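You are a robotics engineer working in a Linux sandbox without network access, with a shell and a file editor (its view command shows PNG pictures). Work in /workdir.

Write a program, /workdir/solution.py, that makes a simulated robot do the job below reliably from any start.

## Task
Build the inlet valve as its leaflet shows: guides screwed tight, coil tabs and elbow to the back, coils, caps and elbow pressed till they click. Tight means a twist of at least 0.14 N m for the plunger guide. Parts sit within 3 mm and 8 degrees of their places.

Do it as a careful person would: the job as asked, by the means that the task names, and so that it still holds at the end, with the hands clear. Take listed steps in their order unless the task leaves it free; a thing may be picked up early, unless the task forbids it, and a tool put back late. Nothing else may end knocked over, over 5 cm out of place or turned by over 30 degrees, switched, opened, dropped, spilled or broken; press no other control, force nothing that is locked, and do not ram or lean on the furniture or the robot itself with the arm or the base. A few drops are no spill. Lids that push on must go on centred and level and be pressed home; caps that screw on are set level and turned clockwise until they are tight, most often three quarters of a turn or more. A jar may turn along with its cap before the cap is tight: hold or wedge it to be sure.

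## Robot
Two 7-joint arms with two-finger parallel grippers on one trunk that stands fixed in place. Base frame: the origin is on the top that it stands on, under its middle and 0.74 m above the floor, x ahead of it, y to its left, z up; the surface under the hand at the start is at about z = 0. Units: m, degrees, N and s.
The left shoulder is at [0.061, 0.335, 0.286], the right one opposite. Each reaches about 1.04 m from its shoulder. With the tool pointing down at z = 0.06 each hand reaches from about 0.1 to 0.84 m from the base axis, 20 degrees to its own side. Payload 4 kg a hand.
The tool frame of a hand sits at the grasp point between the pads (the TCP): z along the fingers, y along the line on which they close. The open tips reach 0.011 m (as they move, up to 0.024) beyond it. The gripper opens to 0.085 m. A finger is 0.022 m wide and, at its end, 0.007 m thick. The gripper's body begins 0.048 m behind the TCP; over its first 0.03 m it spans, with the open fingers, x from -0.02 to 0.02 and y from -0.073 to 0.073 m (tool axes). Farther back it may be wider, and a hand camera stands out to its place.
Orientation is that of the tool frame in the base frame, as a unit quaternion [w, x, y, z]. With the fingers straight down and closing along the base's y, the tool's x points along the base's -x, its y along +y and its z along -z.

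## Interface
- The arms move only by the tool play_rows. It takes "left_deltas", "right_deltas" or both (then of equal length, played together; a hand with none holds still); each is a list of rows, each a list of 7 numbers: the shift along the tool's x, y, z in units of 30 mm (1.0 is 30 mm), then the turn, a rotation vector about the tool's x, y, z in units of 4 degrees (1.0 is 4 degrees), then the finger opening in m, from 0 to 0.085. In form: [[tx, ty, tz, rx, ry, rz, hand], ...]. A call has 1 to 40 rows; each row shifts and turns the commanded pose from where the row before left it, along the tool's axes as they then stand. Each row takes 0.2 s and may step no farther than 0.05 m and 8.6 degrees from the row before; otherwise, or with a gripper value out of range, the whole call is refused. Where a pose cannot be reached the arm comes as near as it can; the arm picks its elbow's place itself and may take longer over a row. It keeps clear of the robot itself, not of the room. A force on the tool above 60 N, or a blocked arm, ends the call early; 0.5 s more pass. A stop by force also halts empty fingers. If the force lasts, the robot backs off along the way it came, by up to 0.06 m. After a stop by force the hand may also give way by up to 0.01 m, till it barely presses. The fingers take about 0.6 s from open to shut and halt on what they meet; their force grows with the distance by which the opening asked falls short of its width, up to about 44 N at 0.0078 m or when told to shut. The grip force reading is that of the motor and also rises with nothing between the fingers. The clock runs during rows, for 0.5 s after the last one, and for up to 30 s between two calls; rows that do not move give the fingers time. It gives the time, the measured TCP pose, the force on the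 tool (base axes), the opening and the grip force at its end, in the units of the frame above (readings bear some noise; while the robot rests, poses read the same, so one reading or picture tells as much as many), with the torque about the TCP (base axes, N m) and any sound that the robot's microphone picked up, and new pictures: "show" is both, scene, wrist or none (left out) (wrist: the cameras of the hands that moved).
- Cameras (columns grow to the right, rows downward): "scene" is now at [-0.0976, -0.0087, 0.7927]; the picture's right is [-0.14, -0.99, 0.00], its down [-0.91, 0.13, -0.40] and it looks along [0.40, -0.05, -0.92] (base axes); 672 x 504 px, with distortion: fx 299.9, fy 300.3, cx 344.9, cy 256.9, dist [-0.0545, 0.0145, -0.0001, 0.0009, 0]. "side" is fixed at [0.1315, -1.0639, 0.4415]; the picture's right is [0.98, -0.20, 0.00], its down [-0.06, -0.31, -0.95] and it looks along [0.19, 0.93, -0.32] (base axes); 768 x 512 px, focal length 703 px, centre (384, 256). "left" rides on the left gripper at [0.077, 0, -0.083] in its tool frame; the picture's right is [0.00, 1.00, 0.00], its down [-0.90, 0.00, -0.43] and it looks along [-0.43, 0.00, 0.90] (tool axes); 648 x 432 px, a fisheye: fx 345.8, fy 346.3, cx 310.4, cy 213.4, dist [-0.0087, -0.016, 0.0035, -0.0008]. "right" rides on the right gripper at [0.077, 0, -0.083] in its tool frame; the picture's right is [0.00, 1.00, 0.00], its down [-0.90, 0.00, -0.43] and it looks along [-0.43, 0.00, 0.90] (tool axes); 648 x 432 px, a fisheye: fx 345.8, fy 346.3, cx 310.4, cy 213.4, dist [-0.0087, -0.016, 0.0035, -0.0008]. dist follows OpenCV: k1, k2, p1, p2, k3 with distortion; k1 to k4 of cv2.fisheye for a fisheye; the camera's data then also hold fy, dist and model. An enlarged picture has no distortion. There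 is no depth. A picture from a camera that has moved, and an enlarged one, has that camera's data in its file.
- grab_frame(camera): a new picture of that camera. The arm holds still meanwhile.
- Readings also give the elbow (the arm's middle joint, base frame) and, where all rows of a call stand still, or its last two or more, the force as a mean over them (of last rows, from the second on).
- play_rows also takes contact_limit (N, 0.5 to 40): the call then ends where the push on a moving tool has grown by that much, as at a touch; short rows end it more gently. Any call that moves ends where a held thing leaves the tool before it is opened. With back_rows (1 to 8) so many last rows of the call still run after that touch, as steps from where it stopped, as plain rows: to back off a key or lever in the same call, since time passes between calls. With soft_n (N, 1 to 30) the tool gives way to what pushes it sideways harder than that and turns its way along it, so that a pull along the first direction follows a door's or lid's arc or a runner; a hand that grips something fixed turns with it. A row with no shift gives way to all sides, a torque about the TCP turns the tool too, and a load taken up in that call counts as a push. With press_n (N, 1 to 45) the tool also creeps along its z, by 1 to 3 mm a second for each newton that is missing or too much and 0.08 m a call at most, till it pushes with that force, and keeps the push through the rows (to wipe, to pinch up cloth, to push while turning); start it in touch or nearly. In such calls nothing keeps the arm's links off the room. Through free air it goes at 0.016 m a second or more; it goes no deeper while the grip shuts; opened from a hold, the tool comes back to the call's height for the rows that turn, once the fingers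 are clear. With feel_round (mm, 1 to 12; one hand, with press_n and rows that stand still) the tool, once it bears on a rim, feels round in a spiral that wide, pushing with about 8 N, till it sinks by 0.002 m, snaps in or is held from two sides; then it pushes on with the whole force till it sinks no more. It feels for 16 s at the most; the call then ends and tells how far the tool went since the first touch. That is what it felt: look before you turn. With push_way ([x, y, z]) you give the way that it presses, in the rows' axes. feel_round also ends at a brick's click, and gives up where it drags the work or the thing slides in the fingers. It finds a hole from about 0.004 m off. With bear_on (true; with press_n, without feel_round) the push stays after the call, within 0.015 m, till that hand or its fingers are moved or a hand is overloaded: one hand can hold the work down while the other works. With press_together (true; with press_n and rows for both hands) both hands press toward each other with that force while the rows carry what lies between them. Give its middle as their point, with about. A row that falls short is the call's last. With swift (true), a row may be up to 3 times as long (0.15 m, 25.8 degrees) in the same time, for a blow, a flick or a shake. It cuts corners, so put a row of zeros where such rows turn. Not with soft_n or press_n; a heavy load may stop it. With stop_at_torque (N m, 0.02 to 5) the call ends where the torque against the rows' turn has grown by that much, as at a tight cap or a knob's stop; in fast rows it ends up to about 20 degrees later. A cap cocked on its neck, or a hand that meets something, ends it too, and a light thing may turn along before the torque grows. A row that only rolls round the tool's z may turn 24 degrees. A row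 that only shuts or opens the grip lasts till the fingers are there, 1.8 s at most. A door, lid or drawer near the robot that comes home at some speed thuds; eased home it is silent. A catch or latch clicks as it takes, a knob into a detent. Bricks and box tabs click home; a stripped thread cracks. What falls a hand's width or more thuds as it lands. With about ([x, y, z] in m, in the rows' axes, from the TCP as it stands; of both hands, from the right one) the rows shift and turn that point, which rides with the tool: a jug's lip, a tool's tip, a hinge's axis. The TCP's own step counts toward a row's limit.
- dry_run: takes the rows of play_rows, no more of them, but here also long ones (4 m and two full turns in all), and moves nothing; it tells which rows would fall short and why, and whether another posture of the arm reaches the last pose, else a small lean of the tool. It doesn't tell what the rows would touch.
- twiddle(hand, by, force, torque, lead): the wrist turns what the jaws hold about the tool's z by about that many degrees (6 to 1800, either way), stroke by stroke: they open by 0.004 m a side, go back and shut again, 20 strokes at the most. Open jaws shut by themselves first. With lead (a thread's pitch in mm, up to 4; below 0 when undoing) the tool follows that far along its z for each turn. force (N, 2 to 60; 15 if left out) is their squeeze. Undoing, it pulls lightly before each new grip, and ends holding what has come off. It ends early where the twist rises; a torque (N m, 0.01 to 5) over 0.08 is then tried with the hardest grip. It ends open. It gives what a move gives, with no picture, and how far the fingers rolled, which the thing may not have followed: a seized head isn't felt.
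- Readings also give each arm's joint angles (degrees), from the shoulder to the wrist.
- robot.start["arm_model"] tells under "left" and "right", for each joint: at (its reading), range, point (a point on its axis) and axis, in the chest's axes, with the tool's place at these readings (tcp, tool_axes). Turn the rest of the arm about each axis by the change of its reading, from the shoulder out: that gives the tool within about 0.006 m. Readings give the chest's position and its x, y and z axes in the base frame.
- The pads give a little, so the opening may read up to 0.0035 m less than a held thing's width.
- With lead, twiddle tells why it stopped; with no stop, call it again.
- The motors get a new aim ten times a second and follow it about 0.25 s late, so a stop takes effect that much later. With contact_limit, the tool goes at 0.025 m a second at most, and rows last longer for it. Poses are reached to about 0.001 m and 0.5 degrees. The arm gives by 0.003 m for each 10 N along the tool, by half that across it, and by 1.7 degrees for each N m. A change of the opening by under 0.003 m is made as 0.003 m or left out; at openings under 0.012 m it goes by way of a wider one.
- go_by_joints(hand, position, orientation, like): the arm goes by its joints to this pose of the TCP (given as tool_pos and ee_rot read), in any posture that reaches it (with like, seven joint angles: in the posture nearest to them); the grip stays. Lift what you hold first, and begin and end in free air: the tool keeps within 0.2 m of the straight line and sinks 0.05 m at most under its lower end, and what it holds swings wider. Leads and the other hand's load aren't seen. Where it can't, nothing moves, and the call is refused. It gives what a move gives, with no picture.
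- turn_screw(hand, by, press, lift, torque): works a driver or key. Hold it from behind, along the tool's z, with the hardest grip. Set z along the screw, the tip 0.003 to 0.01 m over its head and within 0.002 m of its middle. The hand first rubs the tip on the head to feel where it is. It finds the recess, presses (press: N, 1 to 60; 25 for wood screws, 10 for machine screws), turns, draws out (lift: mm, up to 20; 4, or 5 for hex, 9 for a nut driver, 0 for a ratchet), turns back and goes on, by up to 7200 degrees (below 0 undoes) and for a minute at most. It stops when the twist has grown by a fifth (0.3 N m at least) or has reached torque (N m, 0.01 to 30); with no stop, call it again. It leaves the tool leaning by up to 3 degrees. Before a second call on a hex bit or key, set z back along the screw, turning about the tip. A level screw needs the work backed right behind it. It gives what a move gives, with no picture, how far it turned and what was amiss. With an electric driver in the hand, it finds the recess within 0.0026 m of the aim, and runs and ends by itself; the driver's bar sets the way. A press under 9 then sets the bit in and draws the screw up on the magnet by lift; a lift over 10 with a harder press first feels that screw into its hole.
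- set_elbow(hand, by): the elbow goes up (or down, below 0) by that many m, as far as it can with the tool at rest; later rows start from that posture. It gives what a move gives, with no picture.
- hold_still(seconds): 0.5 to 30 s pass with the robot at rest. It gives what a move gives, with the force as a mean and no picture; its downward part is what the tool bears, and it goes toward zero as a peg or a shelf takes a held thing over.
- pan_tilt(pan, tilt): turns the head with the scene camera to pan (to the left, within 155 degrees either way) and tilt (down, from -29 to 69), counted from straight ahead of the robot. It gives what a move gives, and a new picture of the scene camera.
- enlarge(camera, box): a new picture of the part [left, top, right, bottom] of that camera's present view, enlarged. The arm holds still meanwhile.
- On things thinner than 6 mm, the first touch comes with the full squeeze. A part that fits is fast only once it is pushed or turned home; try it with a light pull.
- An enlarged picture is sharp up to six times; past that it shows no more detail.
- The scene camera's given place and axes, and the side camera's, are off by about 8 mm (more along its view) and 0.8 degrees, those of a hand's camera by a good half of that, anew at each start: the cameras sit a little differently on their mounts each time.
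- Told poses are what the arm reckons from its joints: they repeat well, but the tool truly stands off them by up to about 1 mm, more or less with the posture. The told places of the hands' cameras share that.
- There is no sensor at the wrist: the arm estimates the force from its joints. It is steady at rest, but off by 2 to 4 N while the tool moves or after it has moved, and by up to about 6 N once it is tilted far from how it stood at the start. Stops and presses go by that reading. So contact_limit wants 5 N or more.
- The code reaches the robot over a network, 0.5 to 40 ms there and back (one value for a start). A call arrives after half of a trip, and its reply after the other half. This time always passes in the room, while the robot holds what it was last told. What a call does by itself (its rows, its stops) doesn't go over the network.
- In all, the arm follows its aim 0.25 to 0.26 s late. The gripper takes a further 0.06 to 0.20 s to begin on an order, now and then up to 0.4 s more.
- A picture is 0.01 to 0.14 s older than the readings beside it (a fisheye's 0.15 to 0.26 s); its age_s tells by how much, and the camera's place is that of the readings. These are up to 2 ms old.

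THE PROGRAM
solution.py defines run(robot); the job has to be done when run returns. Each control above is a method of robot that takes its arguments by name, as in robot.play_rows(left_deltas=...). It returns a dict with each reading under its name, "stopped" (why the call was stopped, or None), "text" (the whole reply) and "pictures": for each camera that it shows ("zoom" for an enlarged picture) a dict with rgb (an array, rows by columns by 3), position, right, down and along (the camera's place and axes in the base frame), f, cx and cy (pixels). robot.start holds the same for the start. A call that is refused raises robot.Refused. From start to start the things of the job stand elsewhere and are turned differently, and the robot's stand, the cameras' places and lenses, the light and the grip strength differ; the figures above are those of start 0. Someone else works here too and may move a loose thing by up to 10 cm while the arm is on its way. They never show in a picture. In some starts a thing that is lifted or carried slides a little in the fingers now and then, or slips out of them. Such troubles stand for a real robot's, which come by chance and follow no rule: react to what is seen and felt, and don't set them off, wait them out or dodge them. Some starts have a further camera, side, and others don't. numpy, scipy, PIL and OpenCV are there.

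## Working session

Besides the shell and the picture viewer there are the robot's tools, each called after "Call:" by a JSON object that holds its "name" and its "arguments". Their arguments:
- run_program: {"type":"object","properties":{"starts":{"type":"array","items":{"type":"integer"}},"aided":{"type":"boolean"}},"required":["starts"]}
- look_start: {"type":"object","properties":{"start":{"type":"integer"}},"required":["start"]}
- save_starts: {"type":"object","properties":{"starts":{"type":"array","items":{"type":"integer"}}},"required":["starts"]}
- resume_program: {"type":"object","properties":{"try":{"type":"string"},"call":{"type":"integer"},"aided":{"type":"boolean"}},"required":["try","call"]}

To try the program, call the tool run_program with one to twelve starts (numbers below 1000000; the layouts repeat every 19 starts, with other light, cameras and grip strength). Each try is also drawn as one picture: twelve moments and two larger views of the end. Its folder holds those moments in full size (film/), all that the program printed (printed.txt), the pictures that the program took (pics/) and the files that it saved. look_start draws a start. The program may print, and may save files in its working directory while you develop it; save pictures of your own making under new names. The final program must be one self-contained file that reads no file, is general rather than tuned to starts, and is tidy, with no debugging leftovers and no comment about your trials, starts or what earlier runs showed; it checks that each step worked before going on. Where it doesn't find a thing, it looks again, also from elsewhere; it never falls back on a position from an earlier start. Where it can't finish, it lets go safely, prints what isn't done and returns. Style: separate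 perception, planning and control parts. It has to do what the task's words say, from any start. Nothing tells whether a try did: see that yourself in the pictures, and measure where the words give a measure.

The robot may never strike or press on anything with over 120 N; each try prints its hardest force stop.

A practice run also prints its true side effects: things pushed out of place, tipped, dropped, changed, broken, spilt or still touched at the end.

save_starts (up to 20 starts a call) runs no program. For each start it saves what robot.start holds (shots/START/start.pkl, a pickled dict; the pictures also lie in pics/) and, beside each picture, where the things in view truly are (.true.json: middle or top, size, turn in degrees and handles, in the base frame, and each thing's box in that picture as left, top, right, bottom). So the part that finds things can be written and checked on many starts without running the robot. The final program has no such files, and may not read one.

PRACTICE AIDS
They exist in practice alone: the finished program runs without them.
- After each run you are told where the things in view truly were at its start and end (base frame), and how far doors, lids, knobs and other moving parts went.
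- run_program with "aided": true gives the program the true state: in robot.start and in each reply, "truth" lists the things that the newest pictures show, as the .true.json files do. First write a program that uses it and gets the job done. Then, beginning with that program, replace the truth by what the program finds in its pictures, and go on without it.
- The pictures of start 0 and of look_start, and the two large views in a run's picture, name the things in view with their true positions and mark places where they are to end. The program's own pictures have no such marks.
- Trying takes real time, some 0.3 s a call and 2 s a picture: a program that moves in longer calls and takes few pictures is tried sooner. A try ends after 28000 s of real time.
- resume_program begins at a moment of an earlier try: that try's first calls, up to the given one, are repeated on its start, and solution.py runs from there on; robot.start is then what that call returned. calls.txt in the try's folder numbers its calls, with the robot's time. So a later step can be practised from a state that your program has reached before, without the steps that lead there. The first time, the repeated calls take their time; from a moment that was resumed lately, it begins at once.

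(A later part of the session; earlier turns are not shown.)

```bash
cd /workdir && cat src/e_kinematics.py src/f_planning.py src/f_plans.py
```

```text
# ======================================================================================
# Planning, part 1: what the arms can reach, where to look from, and routes
# ======================================================================================

class Kinematics:
    """An arm's joints and its tool's pose. Angles count in degrees about +z and +y in turn."""

    def __init__(self, model, chest):
        move, points, axes = chest, [], []
        for at, point, axis in zip(model["at"], np.array(model["point"]), np.array(model["axis"])):
            points.append(carry(move, point))
            axes.append(move[:3, :3] @ axis)
            move = move @ shifts(point) @ turn(axis, -at) @ shifts(-point)
        tool = move @ frame(np.array(model["tool_axes"]).T, model["tcp"])
        self.signs = np.sign(np.array(axes)[:, 1:].sum(1))
        self.shoulder = np.array([*points[0][:2], points[1][2]])
        self.upper, self.fore = points[3][2] - points[1][2], points[5][2] - points[3][2]
        self.aside, self.crank = points[5][1] - points[0][1], points[2][1] - points[0][1]
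        self.hand = shifts(-points[5]) @ tool

    def pose(self, angles):
        base, lift, swivel, bend, twist, pitch, roll = np.moveaxis(angles, -1, 0)
        return (shifts(self.shoulder) @ turns("z", base) @ turns("y", lift) @ shift(y=self.crank)
                @ turns("z", swivel) @ shift(0, self.aside - self.crank, self.upper) @ turns("y", bend)
                @ shift(z=self.fore) @ turns("z", twist) @ turns("y", pitch) @ turns("z", roll) @ self.hand)

    def postures(self, poses):
        """The angles for each pose with the elbow straight up, and the wrist folded one way and the other."""
        wrists = poses @ inverse(self.hand)
        x, y, z = np.moveaxis(wrists[..., :3, 3] - self.shoulder, -1, 0)
        out = np.sqrt(np.maximum(x * x + y * y - self.aside ** 2, 1e-6))
        base = np.degrees(np.arctan2(y, x) - np.arctan2(self.aside, out))
        cosine = (out * out + z * z - self.upper ** 2 - self.fore ** 2) / (2 * self.upper * self.fore)
        bend = np.arccos(np.clip(cosine, -1, 1))
        lift = np.arctan2(out, z) - np.arctan2(self.fore * np.sin(bend), self.upper + self.fore * np.cos(bend))
        rest = turns("y", -np.degrees(lift + bend)) @ turns("z", -base) @ wrists
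        twist = np.degrees(np.arctan2(rest[..., 1, 2], rest[..., 0, 2]))
        pitch = np.degrees(np.arccos(np.clip(rest[..., 2, 2], -1, 1)))
        roll = np.degrees(np.arctan2(rest[..., 2, 1], -rest[..., 2, 0]))
        arm = [base, np.degrees(lift), 0 * base, np.degrees(bend)]
        return np.stack([np.stack(arm + [twist, pitch, roll], -1),
                         np.stack(arm + [wrapped(twist + 180), -pitch, wrapped(roll + 180)], -1)], -2)

    def off_pole(self, angles):
        """How near the arm comes to the head's pole, seen from above."""
        base, lift, _, bend = np.moveaxis(np.radians(angles[..., :4]), -1, 0)
        way = np.stack([np.cos(base), np.sin(base)], -1)
        out = np.clip(-way @ self.shoulder[:2], 0, np.abs(self.upper * np.sin(lift) + self.fore * np.sin(lift + bend)))
        return np.linalg.norm(self.shoulder[:2] + out[..., None] * way, axis=-1)

    def awkwardness(self, angles):
        """About 0 for an easy posture, 1 and more near the joints' ends, infinite beyond them."""
        base, _, _, bend, twist, pitch, roll = np.moveaxis(np.abs(angles), -1, 0)
        elbow_out = self.upper * np.sin(np.radians(angles[..., :2])).prod(-1) * np.sign(self.shoulder[1])
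        near = np.stack([ramp(base, 70, 120), ramp(bend, 132, 143), ramp(bend, 55, 15), ramp(twist, 80, 165),
                         ramp(pitch, 98, 114), ramp(roll, 130, 168), ramp(elbow_out, 0.14, 0.22),
                         ramp(self.off_pole(angles), 0.132, 0.1)])
        return np.where(near.max(0) < 1, 2 * (near ** 2).sum(0) + 0.5 * ramp(pitch, 20, 0), np.inf)

    def burdens(self, *poses):
        """For each way of folding the wrist, how awkward it is to go through a few poses in turn."""
        postures = self.postures(np.stack(poses))
        costs, jumps = self.awkwardness(postures), np.abs(np.diff(postures, axis=0)).max((0, -1), initial=0) > 90
        return np.maximum(costs[-1], np.minimum(costs.max(0) + 8 * jumps, 8))

    def strain(self, poses, headroom=60 * MM):
        """How awkward it is to come down to each pose."""
        return self.burdens(raised(poses, headroom), poses).min(-1)

    def postures_after(self, first, *poses):
        """The angles for a pose from which the arm can go on through the others, the handiest first."""
        postures = self.postures(poses[0])
        costs = np.minimum(self.burdens(*poses), 20) + np.abs(postures - first).sum(1) / 200
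        return [postures[i] for i in np.argsort(costs) if costs[i] < costs.min() + 4]

    def way(self, first, last, cleared):
        """Postures that lead from one to another in short hops, the last among them.

        The wrist's joints turn evenly, and the tool goes round the shoulder; cleared(poses) lifts it where needed.
        The tool swings wider where the elbow would have to fold too far.
        """
        shares = np.linspace(0, 1, 2 + int(np.abs(last - first).max() / 40))[1:-1, None]
        ends = self.pose(np.array([first, last]))[:, :3, 3] - self.shoulder
        polar = np.stack([np.hypot(ends[:, 0], ends[:, 1]), np.arctan2(ends[:, 1], ends[:, 0]), ends[:, 2]], 1)
        out, around, up = (polar[0] + shares * (polar[1] - polar[0])).T
        angles = first + shares * (last - first)
        for _ in range(10):
            poses = self.pose(angles)
            poses[:, :3, 3] = self.shoulder + np.stack([out * np.cos(around), out * np.sin(around), up], 1)
            angles[:, :4] += 0.5 * (self.postures(cleared(poses))[:, 0, :4] - angles[:, :4])
        angles[:, 3] = np.minimum(angles[:, 3], max(138, first[3], last[3]))
        return [*angles, last]


class Dice:
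    """Small random costs, so that a choice that has failed is not simply made again."""

    def __init__(self):
        self.random = np.random.default_rng(0)
        self.unrest = 0.0

    def __call__(self, count):
        return self.unrest * self.random.random(count)


@functools.lru_cache(maxsize=None)
def bare_hand(opening_mm):
    return Cloud(hand_shape(opening_mm)[1])


def hand_cloud(opening, load=None):
    """Points all over the hand, and over the part that it carries (a Thing in the tool frame)."""
    if load is None:
        return bare_hand(round(opening / MM))
    return Cloud(np.vstack([hand_shape(round(opening / MM))[1], carry(load.pose, load.kind.model.skin(3 * MM)[0])]))


def lean(poses):
    """How far the tool points away from straight down."""
    return angle_between(poses[..., :3, 2], -UP)


def camera_place(tool):
    return (tool @ CAMERA_ON_TOOL)[..., :3, 3]


def share_hidden(blinds, target, size, eye):
    around = target + size * np.vstack([np.eye(3), -np.eye(3)[:2], np.zeros(3)]) / 2
    return np.mean(np.any([np.zeros(len(around))] + [
        model.hides(carry(inverse(pose), around), carry(inverse(pose), eye)) for model, pose in blinds], axis=0))


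def vantage(arm, bench, target, distance, slant, seen_from, dice, size=20 * MM):
    """A tool pose from which the hand camera sees the target beside the fingers, and its cost.

    slant is the wanted angle between the line of sight and the vertical; seen_from lists the
    places of earlier views, which the new one should differ from.
    """
    spot = carry(CAMERA_ON_TOOL, distance * turn("x", 12)[:3, 2])
    own_slant = angle_between(spot - CAMERA_ON_TOOL[:3, 3], UP)
    headings, slants = (grid.ravel() for grid in np.meshgrid(range(0, 360, 15), slant + np.arange(-24, 25, 12)))
    poses = shifts(target) @ turns("z", headings) @ turns("y", own_slant - slants) @ TOOL_DOWN @ shifts(-spot)
    eyes = camera_place(poses)
    cost = arm.kinematics.strain(poses, 0) + np.abs(slants - slant) / 20 + 2 * ramp(poses[:, 0, 3], 0.14, 0.04)
    cost += angle_between(poses[:, :3, 0], arm.pose[:3, 0]) / 200 + dice(len(poses))
    for eye in seen_from:
        cost += 3 * ramp(angle_between(eyes - target, eye - target), 40, 0)
    cost[arm.cloud.clearance(poses, bench.obstacles(arm.side)) < 12 * MM] = np.inf
    tried, blinds = np.argsort(cost)[:16], bench.blinds(target, size)
    cost = cost[tried] + [3 * share_hidden(blinds, target, size, eye) for eye in eyes[tried]]
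    return poses[tried[cost.argmin()]], cost.min()


def keeps_clear(cloud, poses, obstacles, room=12 * MM):
    """Whether the hand keeps this room to each obstacle, or about as much as it has at the ends of the poses."""
    return all(gaps.min() >= min(room, gaps[0] - 1.5 * MM, gaps[-1] - 1.5 * MM)
               for gaps in (cloud.clearance(poses, [obstacle]) for obstacle in obstacles))


def routes(arm, bench, goals, floor, roundabout, leeway):
    """Free ways, as lists of postures, to a pose that is clear of a floor and leads on down through the goals.

    leeway is how far the hand may cut into the margin round the robot's own body.
    """
    kinematics, cloud, first = arm.kinematics, arm.cloud, arm.angles

    def cleared(poses):
        return shifts(np.maximum(floor - cloud.lowest(poses), 0)[..., None] * UP) @ poses

    def stops(last):
        yield [last]
        if not roundabout:
            return
        middle = (first + last) / 2
        for x, y in ((0.32, 0.05), (0.3, -0.1), (0.38, 0.2), (0.42, -0.15)):
            upright = kinematics.postures(cleared(shift(x, y * OUTWARD[arm.side]) @ TOOL_DOWN))[0]
            yield [np.array([*upright[:6], middle[6]]), last]
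        yield [np.array([middle[0] / 2, -20, 0, 120, *middle[4:]]), last]

    for chain in itertools.chain(*zip(*map(stops, kinematics.postures_after(first, cleared(goals[0]), *goals)))):
        way = [first]
        for stop in chain:
            way += kinematics.way(way[-1], stop, cleared)
        angles = np.vstack([np.linspace(a, b, 2 + int(np.abs(b - a).max() / 2)) for a, b in zip(way, way[1:])])
        poses = kinematics.pose(angles)
        if (cloud.clearance(raised(poses, -arm.sag), [thing.body for thing in bench.things]).min() > 12 * MM
                and keeps_clear(cloud, poses, bench.fixtures)
                and keeps_clear(cloud, poses, [(ROBOT[arm.side], np.eye(4))], -leeway)):
            yield way[1:]


def stepped(poses, stride, swing):
    """The poses after the first, with enough more between them to keep each step small."""
    result = []
    for a, b in zip(poses, poses[1:]):
        distance, angle = apart(a, b)
        count = max(1, int(np.ceil(max(distance / stride, angle / swing))))
        result += [between(a, b, (i + 1) / count) for i in range(count)]
    return result


# ======================================================================================
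# Planning, part 2: how to take a part, where to put it, and how to reach it in the valve
# ======================================================================================

# The hand camera's line of sight to the pads.
SIGHT = Cloud(np.linspace(CAMERA_ON_TOOL[:3, 3], (0.02, 0, 0), 24))


@dataclasses.dataclass(eq=False)
class Plan:
    """How an arm takes a thing and where it puts it."""

    arm: "Arm"
    thing: Thing
    grip: np.ndarray            # the tool's pose in the thing's frame
    width: float
    opening: float
    goal: np.ndarray            # the thing's pose when it is let go
    release: float
    final: bool                 # whether the goal is in the valve
    cost: float


def tightness(gap):
    """What it costs to pass something by so little."""
    return np.where(gap > 0.8 * MM, 2 * ramp(gap, 3 * MM, 0.5 * MM) ** 2, np.inf)


def room_for(poses, width, obstacles, own):
    """The best opening for a hand that comes down to each pose and shuts on a width, and what that costs."""
    def gaps(opening, chosen, heights, obstacles):
        stack = np.vstack([raised(poses[chosen], z * MM) for z in heights])
        return hand_cloud(opening).clearance(stack, obstacles, 4 * MM).reshape(len(heights), -1).min(0)

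    shut = tightness(gaps(width, slice(None), [0], obstacles))
    openings, costs = np.zeros(len(poses)), np.full(len(poses), np.inf)
    for spare, penalty in ((16 * MM, 0.0), (10 * MM, 0.4), (6.5 * MM, 1.0)):
        chosen = np.flatnonzero(costs > shut + penalty)
        if len(chosen):
            cost = np.maximum(shut[chosen], tightness(gaps(width + spare, chosen, range(0, 40, 7), obstacles + own)))
            openings[chosen[cost + penalty < costs[chosen]]] = width + spare
            costs[chosen] = np.minimum(costs[chosen], cost + penalty)
    return openings, costs + 0.7 * (SIGHT.clearance(poses, obstacles, 4 * MM) < 3 * MM)


def clears_itself(kind, grips, width):
    """Whether the pads can shut without the hand meeting any other part of the thing."""
    hand, own = hand_cloud(width + 2 * MM), [(kind.model, np.eye(4))]
    return np.minimum(hand.clearance(grips, own, MM), hand.clearance(grips @ shift(z=MM), own, MM)) > 0.3 * MM


@functools.lru_cache(maxsize=None)
def pinch_frame(hold, sign, approach):
    """The tool's axes at the middle of a hold, turned about the closing line by the approach."""
    closing = sign * np.array(hold.closing or (0, 1, 0), float)
    down = -UP if abs(closing[2]) < 0.5 else np.array([1.0, 0, 0])
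    return frame(np.array([np.cross(closing, down), closing, down]).T, hold.contacts.mean(0)) @ turn("y", approach)


@functools.lru_cache(maxsize=400)
def pinches(kind, hold, sign, approach):
    """Tool poses in the part's frame that put the pads on a hold from one direction, and their costs."""
    tip = tip_reach(hold.width)
    grips = pinch_frame(hold, sign, approach) @ shifts(
        [(x * MM, 0, depth * MM - tip) for x in range(-16, 17, 2) for depth in range(-12, 16)])
    contacts = carry(inverse(grips), hold.contacts)
    covered = (np.abs(contacts[..., 0]) < PAD_HALF_WIDTH - MM) & (np.abs(contacts[..., 2] - tip + 18 * MM) < 17.5 * MM)
    count = covered.sum(-1)
    off_centre = np.abs((contacts[..., 0] * covered).sum(-1)) / np.maximum(count, 1) / PAD_HALF_WIDTH
    costs = 4 * ramp(count, min(12, len(hold.contacts)), 2) ** 2 + ramp(count, 22, 6) + off_centre
    usable = count >= 3
    usable[usable] = clears_itself(kind, grips[usable], hold.width)
    return grips[usable], costs[usable]


@dataclasses.dataclass(eq=False)
class Destination:
    """Poses, alike but for place and heading, at which a thing may be let go; and what each costs."""

    goals: np.ndarray
    costs: np.ndarray
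    most_lean: float
    final: bool


def directions(hold, pose):
    """The ways from which a hold may be taken: a spin about the thing's z axis, a side and an approach."""
    if hold.closing is not None:
        return itertools.product([0], (1, -1), range(-180, 180, 5))
    if abs(pose[2, 2]) > 0.99:
        return itertools.product(range(0, 360, 15), [1], range(-180, 180, 10))
    spins = [uphill(pose) + flip + roll for flip in (0, 180) for roll in (-28, -14, 0, 14, 28)]
    return itertools.product(spins, [1], range(-180, 180, 5))


def finger_costs(bench, kind, pose, destination, width, grips):
    """What it costs that the fingers come near the thing on their way down, or near the valve in the end."""
    tips = np.array([(x, y, tip_reach(width)) for x in np.linspace(-1, 1, 5) * PAD_HALF_WIDTH
                     for y in (width / 2 + MM, width / 2 + 6 * MM)])
    costs = np.zeros(len(grips))
    if destination.final:
        in_valve = inverse(bench.valve.pose) @ destination.goals[0] @ grips
        costs += tightness(bench.valve.kind.model.distance(carry(in_valve, tips)).min(1))
    if abs(pose[2, 2]) < 0.99:
        edges = np.vstack([tips[[1, -1]] - back * MM * UP for back in (0, 8, 16, 24)])
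        falling = inverse(pose) @ np.stack([raised(pose @ grips, z * MM) for z in range(0, 37, 6)])
        costs += 3 * ramp(kind.model.distance(carry(falling, edges)).min((0, 2)), 4 * MM, 0) ** 2
    return costs


def grasps(bench, kind, pose, destination):
    """Grips, widths and costs for each direction from which a thing can be taken and also put down.

    Beside the best grip there is a higher one, for where the hand is short of room.
    """
    goal, found = destination.goals[0], []
    for hold in kind.holds:
        hand = hand_cloud(hold.width + 6 * MM)
        for spin, sign, approach in directions(hold, pose):
            axes = turns("z", spin) @ pinch_frame(hold, sign, approach)
            here, there = pose @ axes, goal @ axes
            slope = max(abs(here[2, 1]), abs(there[2, 1]))
            if slope > 0.5 or here[2, 2] > -0.24 or there[2, 2] > -np.cos(np.radians(destination.most_lean + 3)):
                continue
            grips, costs = pinches(kind, hold, sign, approach)
            grips = turns("z", spin) @ grips
            costs = costs + hold.cost + 3 * slope
            for owner, tool, level in ((pose, here, kind.model.lowest(pose)), (goal, there, BOARD_TOP)):
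                costs += tightness(hand.lowest(tool) + (owner @ grips)[:, 2, 3] - tool[2, 3] - level)
                costs += 0.3 * (lean(tool) > 4) + (lean(tool) / 70) ** 3
            heights = (pose @ grips)[:, 2, 3]
            for _ in range(2):
                tried = np.argsort(costs)[:min(120, np.isfinite(costs).sum())]
                if not len(tried):
                    break
                totals = costs[tried] + finger_costs(bench, kind, pose, destination, hold.width, grips[tried])
                best = tried[totals.argmin()]
                if np.isfinite(totals.min()) and (kind.round or clears_itself(kind, grips[[best]], hold.width)[0]):
                    end_on = ramp(angle_between(camera_place(grips[best]) - kind.model.bounds[0], UP), 28, 10)
                    found.append((grips[best], hold.width, totals.min() + end_on))
                costs = np.where(heights > heights[best] + 5 * MM, costs + 0.5, np.inf)
    return [np.array(column) for column in zip(*found)] or [np.zeros((0, 4, 4)), np.zeros(0), np.zeros(0)]


def outlook(arms, bench, kind, poses, destination):
    """Roughly what it will cost to bring a thing from each of these poses on to a destination."""
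    all_grips, widths, all_costs = grasps(bench, kind, poses[0], destination)
    best = np.full(len(poses), np.inf)
    for width in set(widths):
        chosen = np.flatnonzero(widths == width)[np.argsort(all_costs[widths == width])[:24]]
        grips = all_grips[chosen]
        costs = all_costs[chosen] + room_for(poses[0] @ grips, width, [], [(kind.model, poses[0])])[1]
        for arm in arms:
            onward = (arm.kinematics.strain(destination.goals[::5] @ grips[:, None]) + destination.costs[::5]).min(1)
            total = costs + onward + arm.kinematics.strain(poses[:, None] @ grips)
            for choice in np.argsort(total, axis=1).T[:3]:
                cost = total[np.arange(len(poses)), choice]
                better = np.flatnonzero(cost < best - 0.3)
                room = room_for(poses[better] @ grips[choice[better]], width, bench.obstacles(arm.side), [])[1]
                best[better] = np.minimum(best[better], cost[better] + room)
    return best


def plan_move(arm, bench, thing, choices, destination, dice, ceiling):
    """The best way for one arm to bring a thing to a destination for less than the ceiling, or None."""
    grips, widths, costs = choices
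    picks, places = thing.pose @ grips, destination.goals @ grips[:, None]
    swing = np.abs(wrapped(heading(places @ turn("z", 90)) - heading(picks @ turn("z", 90))[:, None]))
    total = ((costs + dice(len(costs)) + arm.kinematics.strain(picks))[:, None] + arm.kinematics.strain(places)
             + destination.costs + dice(len(destination.costs)) + swing / 400 + 0.5 * arm.parked)
    obstacles, own = bench.obstacles(arm.side), [(thing.kind.model, thing.pose)]
    openings, releases = np.full(len(picks), -1.0), np.full(total.shape, -1.0)
    for _ in range(40):
        rows, columns = np.unravel_index(np.argsort(total, axis=None)[:32], total.shape)
        if releases[rows[0], columns[0]] >= 0 or total[rows[0], columns[0]] >= ceiling:
            break
        for width in set(widths[rows]):
            fresh = np.unique(rows[(openings[rows] < 0) & (widths[rows] == width)])
            if len(fresh):
                openings[fresh], extra = room_for(picks[fresh], width, obstacles, own)
                total[fresh] += extra[:, None]
            fresh = (releases[rows, columns] < 0) & (widths[rows] == width) & (total[rows, columns] < ceiling)
            if fresh.any():
                pairs = rows[fresh], columns[fresh]
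                releases[pairs], extra = room_for(places[pairs], width, obstacles, [])
                total[pairs] += extra
    total[releases < 0] = np.inf
    row, column = np.unravel_index(total.argmin(), total.shape)
    if total[row, column] >= ceiling:
        return None
    return Plan(arm, thing, grips[row], widths[row], openings[row], destination.goals[column],
                releases[row, column], destination.final, total[row, column])


def free_spots(bench, thing):
    """Roomy spots on the board, spread out, best near the thing's way to the valve; and their costs."""
    spots = carry(bench.board, np.array([(x, y, BOARD_TOP) for x in np.arange(-0.12, 0.11, 0.02)
                                         for y in np.arange(-0.3, 0.31, 0.02)]))
    room = np.min([other.kind.model.distance(carry(inverse(other.pose), spots + 10 * MM * UP))
                   for other in bench.things], axis=0)
    costs = np.where(room > thing.radius + 5 * MM, 2 * ramp(room, 75 * MM, 25 * MM), np.inf)
    costs += np.linalg.norm(spots - thing.middle, axis=1) + np.linalg.norm(spots - bench.valve.middle, axis=1)
    for place in bench.shunned:
        costs += 5 * (np.linalg.norm((spots - place)[:, :2], axis=1) < 50 * MM)
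    chosen = []
    for index in np.argsort(costs):
        if all(np.linalg.norm(spots[index] - spots[i]) > 70 * MM for i in chosen):
            chosen.append(index)
    return spots[chosen[:10]], costs[chosen[:10]] - costs.min()


def resting_poses(kind, spots, tilt, spin):
    """Poses at each of the spots and at all headings in which a thing just touches the board."""
    pose = turn("y", tilt) @ turn("z", spin) @ shifts(-kind.model.bounds[0])
    poses = turns("z", range(0, 360, 20)) @ raised(pose, -kind.model.lowest(pose))
    return (shifts(spots)[:, None] @ poses).reshape(-1, 4, 4)


def stations(thing):
    """The (tilt, spin, cost) of each rest in which a thing may be put down on its way, the handiest first."""
    kind, own_spin = thing.kind, 180 - uphill(thing.pose)
    found = [(*kind.rests[0], kind.unsteady), (*kind.rests[1], 0)]
    if thing.tilt > 170 and not kind.reversible:
        found.append((*kind.rests[2], 5))
    if thing.tilt > 5 and not (kind.round and abs(thing.tilt - kind.rests[1][0]) < 10):
        found.append((thing.tilt, own_spin, 3))
    return [(tilt, own_spin if kind.round else spin, cost) for tilt, spin, cost in found]


def destinations(arms, bench, thing, step, reluctance):
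    """A thing's home, and then its stations on the board, each with the cost of going on to an earlier one."""
    kind = thing.kind
    homes = bench.valve.pose @ step.home @ turns("z", range(0, 360, 15) if kind.round else [0])
    found = [Destination(homes, np.zeros(len(homes)), step.lean, True)]
    yield found[0]
    spots, spot_costs = free_spots(bench, thing)
    for tilt, spin, cost in stations(thing):
        settled = resting_poses(kind, spots, tilt, spin)
        onward = np.min([outlook(arms, bench, kind, settled, later) for later in found], axis=0)
        costs = np.repeat(spot_costs, len(settled) // len(spots)) + reluctance + cost + onward
        released = resting_poses(kind, spots, tilt or min(kind.righting, thing.tilt), spin)
        found.append(Destination(released, costs, 73, False))
        yield found[-1]


def plan_next(arms, bench, thing, step, dice, reluctance, due=True):
    """The best next move for a thing: into the valve if it is due, or onto the board in a handy pose; or None.

    dice(count) gives small random costs, and reluctance is what a further move is taken to cost.
    """
    kind, bench, best = thing.kind, bench.without(thing), None
    readings = [thing, dataclasses.replace(thing, pose=thing.pose @ kind.flip)] if kind.reversible else [thing]
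    for rank, destination in enumerate(destinations(arms, bench, thing, step, reluctance), 1):
        for reading in readings if due or not destination.final else ():
            choices = grasps(bench, kind, reading.pose, destination)
            for arm in sorted(arms, key=lambda arm: arm.parked) if len(choices[0]) else ():
                best = plan_move(arm, bench, reading, choices, destination, dice, best.cost if best else np.inf) or best
        if best and best.cost < reluctance * rank + 1.5:
            break
    return best


def upright_pose(valve, step, height, opening, headings):
    """Tool poses that hold the finger tips on a step's axis at a height over its home."""
    return valve.pose @ step.home @ shift(z=height + tip_reach(opening)) @ turns("z", headings) @ TOOL_DOWN


def plan_upright(arms, bench, step, height, opening, dice, headings, swing):
    """The arm and the heading with most room for working on a fitted part from above.

    The bench must not hold that part. The hand has to be free to turn clockwise by the swing.
    """
    swept = np.array(headings)[:, None] - np.linspace(0, swing, 1 + int(np.ceil(abs(swing) / 15)))
    poses, options = upright_pose(bench.valve, step, height, opening, swept), []
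    for arm in arms:
        obstacles = bench.obstacles(arm.side)
        gaps = hand_cloud(opening).clearance(poses.reshape(-1, 4, 4), obstacles, 8 * MM).reshape(swept.shape)
        costs = (tightness(gaps / 2) + arm.kinematics.strain(poses)).max(1)
        costs += (0.7 * (SIGHT.clearance(poses[:, 0], obstacles, 4 * MM) < 3 * MM) + dice(len(costs))
                  + 1.5 * arm.parked + np.abs(arm.kinematics.postures(poses)[..., 0, 6]).mean(1) / 200)
        options.append((costs.min(), arm, headings[costs.argmin()]))
    cost, arm, chosen = min(options, key=lambda option: option[0])
    if not np.isfinite(cost):
        raise Setback(f"no room for the hand over the {step}")
    return arm, chosen
```

```bash
cd /workdir && cat src/g_control.py src/h_scouting.py
```

```text
# ======================================================================================
# Control, part 1: moving an arm, gripping and taking pictures
# ======================================================================================

class Arm:
    """One arm with its hand and camera. Both arms share the dict of the latest readings."""

    def __init__(self, robot, side, readings):
        self.robot, self.side, self.readings = robot, side, readings
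        chest = frame(np.array(readings["chest axes"]).T, readings["chest position"])
        self.kinematics = Kinematics(robot.start["arm_model"][side], chest)
        self.lens = robot.start["pictures"][side]
        self.mounting = np.eye(4)
        self.opening = FULL_OPENING
        self.parked = False
        self.grey = None        # the board's tone in the latest picture that showed it
        self.sounds = []
        self.held_width = 0.0
        self.load = None        # the Thing in the fingers, with its pose in the tool frame

    def call(self, control, **arguments):
        try:
            reply = getattr(self.robot, control)(**arguments)
        except self.robot.Refused as refusal:
            raise Setback(f"{control} was refused: {refusal}") from None
        self.readings.update(reply)
        if reply.get("heard"):
            self.sounds.append(str(reply["heard"]))
        return reply

    def reading(self, name):
        return np.array(self.readings[f"{self.side}_{name}"])

    @property
    def pose(self):
        return frame(Rotation.from_quat(np.roll(self.reading("ee_rot"), -1)).as_matrix(), self.reading("tool_pos"))

    @property
    def angles(self):
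        return self.reading("joint angles") * self.kinematics.signs

    @property
    def gap(self):
        return self.opening if self.load is None else self.held_width

    @property
    def cloud(self):
        return hand_cloud(self.gap, self.load)

    @property
    def sag(self):
        """How much more room the hand needs below it, as a load may slide down in the fingers."""
        return 0.0 if self.load is None else 15 * MM

    @property
    def retreat(self):
        """How far the hand has to go up to be clear of the work."""
        return np.clip(0.12 - self.cloud.lowest(self.pose), 0, 70 * MM) + 2 * self.sag

    def rows(self, moves):
        """The argument that has this hand make steps of three shifts and a rotation vector each."""
        scale = np.repeat([30 * MM, np.radians(4)], 3)
        return {f"{self.side}_deltas": [[*map(float, move / scale), float(self.opening)] for move in moves]}

    def moves(self, poses, stride=45 * MM, swing=8):
        way = [self.pose] + stepped([self.pose, *poses], stride, swing)
        return [move_between(a, b) for a, b in zip(way, way[1:])]

    def play(self, moves, **options):
        """Plays steps until they end or a call stops."""
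        for first in range(0, len(moves), 40):
            reply = self.call("play_rows", **self.rows(moves[first:first + 40]), **options)
            if reply["stopped"]:
                break
        return reply

    def follow(self, poses, stride=45 * MM, swing=8, **options):
        return self.play(self.moves(poses, stride, swing) + [np.zeros(6)], **options)

    def stay(self, rows, **options):
        return self.play(np.zeros((rows, 6)), **options)

    def is_at(self, pose, distance=3 * MM, angle=2.0):
        return np.all(np.less(apart(self.pose, pose), (distance, angle)))

    def travel(self, bench, goal, *onward):
        """Goes to a pose in free air, in a posture from which the hand can go on to further ones."""
        self.parked = False
        straight = np.array([self.pose, *stepped([self.pose, goal], 5 * MM, 3)])
        if not (self.is_at(goal, 30 * MM, 20) and keeps_clear(self.cloud, straight, bench.obstacles(self.side))):
            self.cross(bench, [goal, *onward])
        care = dict(stride=5 * MM, swing=4, contact_limit=8) if self.load else {}
        stopped = not self.is_at(goal) and self.follow([goal], **care)["stopped"]
        if stopped or not self.is_at(goal, 5 * MM, 3):
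            raise Setback(f"the {self.side} arm does not reach its goal")

    def cross(self, bench, goals):
        """Goes up, no higher than it has to, and by the joints to a pose over the first goal."""
        failures = 0
        for floor, roundabout, leeway in ((0.075, False, 3), (0.1, False, 3), (0.135, True, 3), (0.135, True, 3),
                                          (0.18, True, 3), (0.22, True, 3), (0.18, True, 15)):
            self.rise_over(floor + self.sag)
            found = routes(self, bench, goals, floor + self.sag, roundabout, leeway * MM)
            route = next(itertools.islice(found, failures // 2, None), None)
            if route and all(map(self.hop, route)):
                return
            failures += route is not None
            if roundabout:
                self.draw_back(bench)
        raise Setback(f"the {self.side} arm finds no way to its goal")

    def draw_back(self, bench):
        """Goes a little way toward the middle of the board, where there is more room to turn."""
        goal = shifts(70 * MM * unit((bench.board[:3, 3] - self.pose[:3, 3]) * (1, 1, 0))) @ self.pose
        if keeps_clear(self.cloud, np.array([self.pose, *stepped([self.pose, goal], 10 * MM, 3)]),
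                       bench.obstacles(self.side), 0.0):
            self.follow([goal], 25 * MM)

    def hop(self, angles):
        """Goes to a posture by the joints or, if the robot refuses that, by rows; tells whether it got there."""
        pose, arrived = self.kinematics.pose(angles), True
        try:
            reply = self.call("go_by_joints", hand=self.side, position=pose[:3, 3].tolist(),
                              orientation=np.roll(Rotation.from_matrix(pose[:3, :3]).as_quat(), 1).tolist(),
                              like=(angles * self.kinematics.signs).tolist())
        except Setback:
            reply = self.follow(self.kinematics.pose(np.linspace(self.angles, angles, 12)[1:]), 20 * MM, 5)
            arrived = self.is_at(pose, 10 * MM, 5) and np.abs(self.angles - angles).max() < 25
        if reply["stopped"]:
            raise Setback(f"the {self.side} arm was stopped on its way: {reply['stopped']}")
        if np.linalg.norm(self.reading("ft_force")) > 14:
            raise Setback(f"the {self.side} hand has met something on its way")
        return arrived

    def resting_angles(self):
        return np.array([25 * OUTWARD[self.side], 0, 0, 75, 0, 100, np.clip(self.angles[6], -100, 100)])

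    def park(self, bench):
        if not self.parked:
            self.travel(bench, self.kinematics.pose(self.resting_angles()))
            self.parked = True

    def settle(self, goal):
        """Makes a short move, and then good what it fell short by."""
        for near, share in ((0.3, 1.0), (0.4, 1.0), (0.5, 0.6), (0.8, 0.5), (1.0, 0.5)):
            if self.is_at(goal, near * MM, near + 0.1):
                break
            stopped = self.follow([between(self.pose, goal, share)])["stopped"]
            if stopped:
                raise Setback(f"the {self.side} hand was stopped: {stopped}")
        if not self.is_at(goal, 2.5 * MM, 2):
            raise Setback(f"the {self.side} hand fell short of its goal")

    def lower(self, goal, slowly=6 * MM):
        """Goes to a pose, the last of the way slowly, unless it touches something; tells how far above it is."""
        near = raised(goal, np.clip(self.pose[2, 3] - goal[2, 3], 0, slowly))
        self.play(self.moves([near, *stepped([near, goal], 1.5 * MM, 2)], 5 * MM, 2), contact_limit=7)
        return self.pose[2, 3] - goal[2, 3]

    def rise(self, height):
        return self.follow([raised(self.pose, height)], 15 * MM)

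    def draw_out(self, height):
        """Lifts the load by stages, and tells whether it came free. If it drags the valve along, it goes back."""
        start = self.pose
        for stage in stepped([start, raised(start, height)], 12 * MM, 8):
            self.follow([stage])
            if self.reading("ft_force")[2] < -10:
                self.follow([start], 5 * MM)
                return False
        return True

    def rise_over(self, floor):
        """Lifts the hand until all of it, and its load, is over a height."""
        height = floor - self.cloud.lowest(self.pose)
        stopped = height > 3 * MM and self.follow([raised(self.pose, height)], 30 * MM)["stopped"]
        if stopped:
            raise Setback(f"the {self.side} hand was stopped on its way up: {stopped}")

    def press(self, force, rows=8, **options):
        """Pushes straight down."""
        return self.stay(rows, press_n=force, push_way=(-self.pose[2, :3]).tolist(), **options)

    def grip(self, opening):
        self.opening = float(np.clip(opening, 0, FULL_OPENING))
        self.stay(2)
        return float(self.reading("width"))

    def let_go(self, opening):
        self.load = None
        self.grip(opening)

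    def picture(self, bench, target, radius):
        """An enlarged view of a ball round the target."""
        sight = carry(inverse(self.pose @ CAMERA_ON_TOOL @ self.mounting), target)
        focal, size = self.lens["f"], np.array(self.lens["rgb"].shape[1::-1])
        middle = (self.lens["cx"], self.lens["cy"]) + focal * unit(sight[:2]) * np.radians(angle_between(sight, UP))
        half = int(np.clip(focal * np.arctan(radius / np.linalg.norm(sight)), 54, size.min() / 2 - 1))
        middle = np.clip(np.rint(middle), half, size - half).astype(int)
        reply = self.call("enlarge", camera=self.side, box=[*map(int, middle - half), *map(int, middle + half)])
        view = View(reply["pictures"]["zoom"], self.pose, self.mounting)
        view.blinds = [(hand_shape(round(self.gap / MM))[0], self.pose)]
        view.distance, tone = np.linalg.norm(sight), board_grey(view, bench)
        view.grey = self.grey = tone if tone is not None else self.grey if self.grey is not None else np.full(3, 4.5)
        return view


# ======================================================================================
# Control, part 2: looking round
# ======================================================================================

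class Scout:
    """Takes the hand cameras where they are needed, and keeps the bench up to date."""

    def __init__(self, robot):
        readings = dict(robot.start)
        self.robot = robot
        self.arms = [Arm(robot, side, readings) for side in OUTWARD]
        self.dice = Dice()
        self.bench = None
        self.fitted = ()        # the steps whose parts are in the valve
        self.doubted = []       # those of them that the latest views did not bear out

    def use(self, arm):
        """Parks the other arm."""
        for other in self.arms:
            if other is not arm:
                other.park(self.bench)
        return arm

    def look(self, target, distance, slant, radius, earlier=(), arms=None):
        """A view of a ball round the target, from another side than the earlier views."""
        eyes = [view.eye for view in earlier]
        options = [(arm, *vantage(arm, self.bench, target, distance, slant, eyes, self.dice))
                   for arm in arms or self.arms]
        arm, pose, cost = min(options, key=lambda option: option[2] + option[0].parked)
        if not np.isfinite(cost):
            raise Setback("no camera can be brought to look there")
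        self.use(arm).travel(self.bench, pose)
        return arm.picture(self.bench, target, radius)

    def look_round(self, target, distance, slants, radius, arms=None):
        views = []
        for slant in slants:
            views.append(self.look(target, distance, slant, radius, views, arms))
        return views

    def get_bearings(self):
        """Finds the board, the valve and the loose things, and calibrates both hand cameras on the way."""
        for arm in self.arms:
            arm.parked = arm.hop(arm.resting_angles())
        self.bench, views = Bench(self.seek_board()), []
        for arm in self.arms:
            if self.bench.valve is None:
                self.seek_valve([arm])
            valve_views = self.look_round(self.bench.valve.middle, 0.24, (15, 35, 35), 0.085, [arm])
            calibration = calibrate(valve_views, self.bench.valve)
            if calibration is None:
                raise Setback(f"the {arm.side} camera could not be calibrated")
            arm.mounting, self.bench.valve = calibration
            views += self.sweep(0, [OUTWARD[arm.side]], [arm])
        board = find_board(views, 4 * MM) if views else None
        if board is None:
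            raise Setback("the hand cameras do not show the board")
        self.bench.board = refine_board(board, views)
        self.take_stock(views)
        for count in (1, 2):
            if any(self.wanting(kind) > 0 for kind in LOOSE_KINDS):
                self.take_stock(self.sweep(count))

    def seek_board(self):
        picture = self.robot.start["pictures"]["scene"]
        for pan, tilt in ((0, 66), (-20, 60), (20, 60), (0, 50)):
            board = find_board([View(picture)], 5 * MM)
            if board is not None:
                return board
            picture = self.arms[0].call("pan_tilt", pan=pan, tilt=tilt)["pictures"]["scene"]
        raise Setback("the board is not to be seen")

    def seek_valve(self, arms=None):
        """Looks over the board for the valve: first as facing about ahead, then as turned any other way."""
        for yaws, x, y in itertools.product((AHEAD, range(30, 331, 6)), (-0.04, 0.04), (0, 0.18, -0.18)):
            target = carry(self.bench.board, np.array([x, y, 0.03]))
            view = self.look(target, 0.33, 15, 0.17, arms=arms)
            valve = find_valve(view, valve_with(self.fitted), target, 0.12, yaws)
            if valve:
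                self.bench.valve = on_board(valve)
                return
        raise Setback("the valve is not to be seen")

    def sweep(self, count, sides=(1, -1), arms=None):
        """Views that cover the board and the table before it; each count looks from other places."""
        xs, ys = ((-0.16, 0.04), (0.285, 0.095)) if count == 0 else ((-0.22, -0.08, 0.07), (0.4, 0.24, 0.08))
        views = []
        for side in sides:
            for row, y in enumerate(ys[::side]):
                for x in xs[::(-1) ** row]:
                    target = carry(self.bench.board, np.array([x, side * y, 0.015]))
                    with contextlib.suppress(Setback):
                        views.append(self.look(target, 0.34 if count == 0 else 0.28, (15, 35, 10)[count % 3],
                                               0.15 if count == 0 else 0.12, arms=arms))
        return views

    def wanting(self, kind):
        """How many more of a kind the leaflet needs than are known."""
        needed = sum(step.kind is kind and step not in self.fitted for step in LEAFLET)
        return needed - sum(thing.kind is kind for thing in self.bench.loose)

    def note(self, things):
        """Puts things on the bench in place of any that were thought to be there."""
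        for thing in sorted(things, key=lambda thing: -thing.merit):
            replaced = [other for other in self.bench.loose if other.clashes(thing)]
            if thing.sure or all(other.kind is thing.kind or other.merit < thing.merit for other in replaced):
                self.bench.loose = self.bench.without(*replaced).loose + [thing]

    def take_stock(self, views):
        """Notes what is plain in the views, and looks closely at what might be a missing part."""
        seen = best_of([thing for view in views for thing in glimpse(view, self.bench)])
        self.note([thing for thing in seen if thing.sure])
        hints = sorted((thing for thing in seen if not thing.sure), key=lambda thing: -thing.support * thing.share)
        for hint in hints:
            if any(self.wanting(kind) > 0 for kind in LOOSE_KINDS if kind.colour == hint.kind.colour):
                if not any(hint.clashes(thing) for thing in self.bench.loose):
                    with contextlib.suppress(Setback):
                        self.inspect(hint)

    def inspect(self, doubted):
        """Looks closely at the place of a thing, which has to show up anew, and returns what is there."""
        views, bench = self.look_round(doubted.middle, 0.2, (25, 35), 0.07), self.bench.without(doubted)
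        exposed = [thing for thing in bench.loose if all(
            share_shown(view.behind(*self.bench.blinds(thing.middle, thing.radius)), thing) > 0.9 for view in views)]
        found = study(views, bench, [doubted, *exposed])
        self.bench = bench.without(*(thing for thing in exposed if not any(map(thing.clashes, found))))
        self.note(best_of(thing for thing in found if thing.borne_out))
        return [thing for thing in found if thing in self.bench.loose]

    def search(self, kind, near, count):
        """Looks for a missing part: first round a place, then everywhere."""
        if near is not None:
            self.take_stock(self.look_round(np.array([*near[:2], 0.02]), 0.3, (15, 30), 0.15))
        if not any(thing.kind is kind for thing in self.bench.loose):
            views = self.sweep(count)
            if count > 1:
                self.bench.loose = [thing for thing in self.bench.loose
                                    if thing.sure and thing.kind.colour != kind.colour]
            self.take_stock(views)

    def track_valve(self, *views):
        """Notes where the valve is; returns the views, shifted so that they agree on that."""
        found = [follow_valve(self.bench.valve, view) for view in views]
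        if not all(found) or apart(found[0].pose, found[-1].pose)[0] > 4 * MM:
            raise Setback("the valve is not where it was")
        pose = between(found[0].pose, found[-1].pose, 0.5)
        self.bench.valve = dataclasses.replace(found[0], pose=pose)
        return [view.moved(pose @ inverse(valve.pose)) for view, valve in zip(views, found)]

    def view_valve(self, target):
        """Two views of a spot on the valve (in its frame), which is sought anew if it has moved."""
        with contextlib.suppress(Setback):
            return self.track_valve(*self.look_round(carry(self.bench.valve.pose, target), 0.2, (30, 35), 0.08))
        self.seek_valve()
        return self.track_valve(*self.look_round(carry(self.bench.valve.pose, target), 0.22, (20, 30), 0.09))

    def review(self, step):
        """How the part of a step sits in the valve, or None if it is not there. Other parts may come into doubt."""
        views = self.view_valve(step.home[:3, 3] * (1, 0.6, 1) + step.kind.height / 2 * UP)
        valve, others = self.bench.valve, self.others(step)
        part = seated_part(step, valve, others, views)
        self.set_fitted([*others, step] if part else others)
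        self.doubted = [other for other in others if not other.fastening and not covered(other, self.fitted)
                        and seems_gone(other, valve, self.others(other), views)]
        return part and Misfit.of(step, valve, part.pose)

    def set_fitted(self, steps):
        self.fitted = tuple(step for step in LEAFLET if step in steps)
        self.bench.valve.kind = valve_with(self.fitted)

    def others(self, step):
        return tuple(other for other in self.fitted if other is not step)

    def heard_click(self):
        return any("snap" in sound or "click" in sound for arm in self.arms for sound in arm.sounds)

    def forget_sounds(self):
        for arm in self.arms:
            arm.sounds.clear()
```

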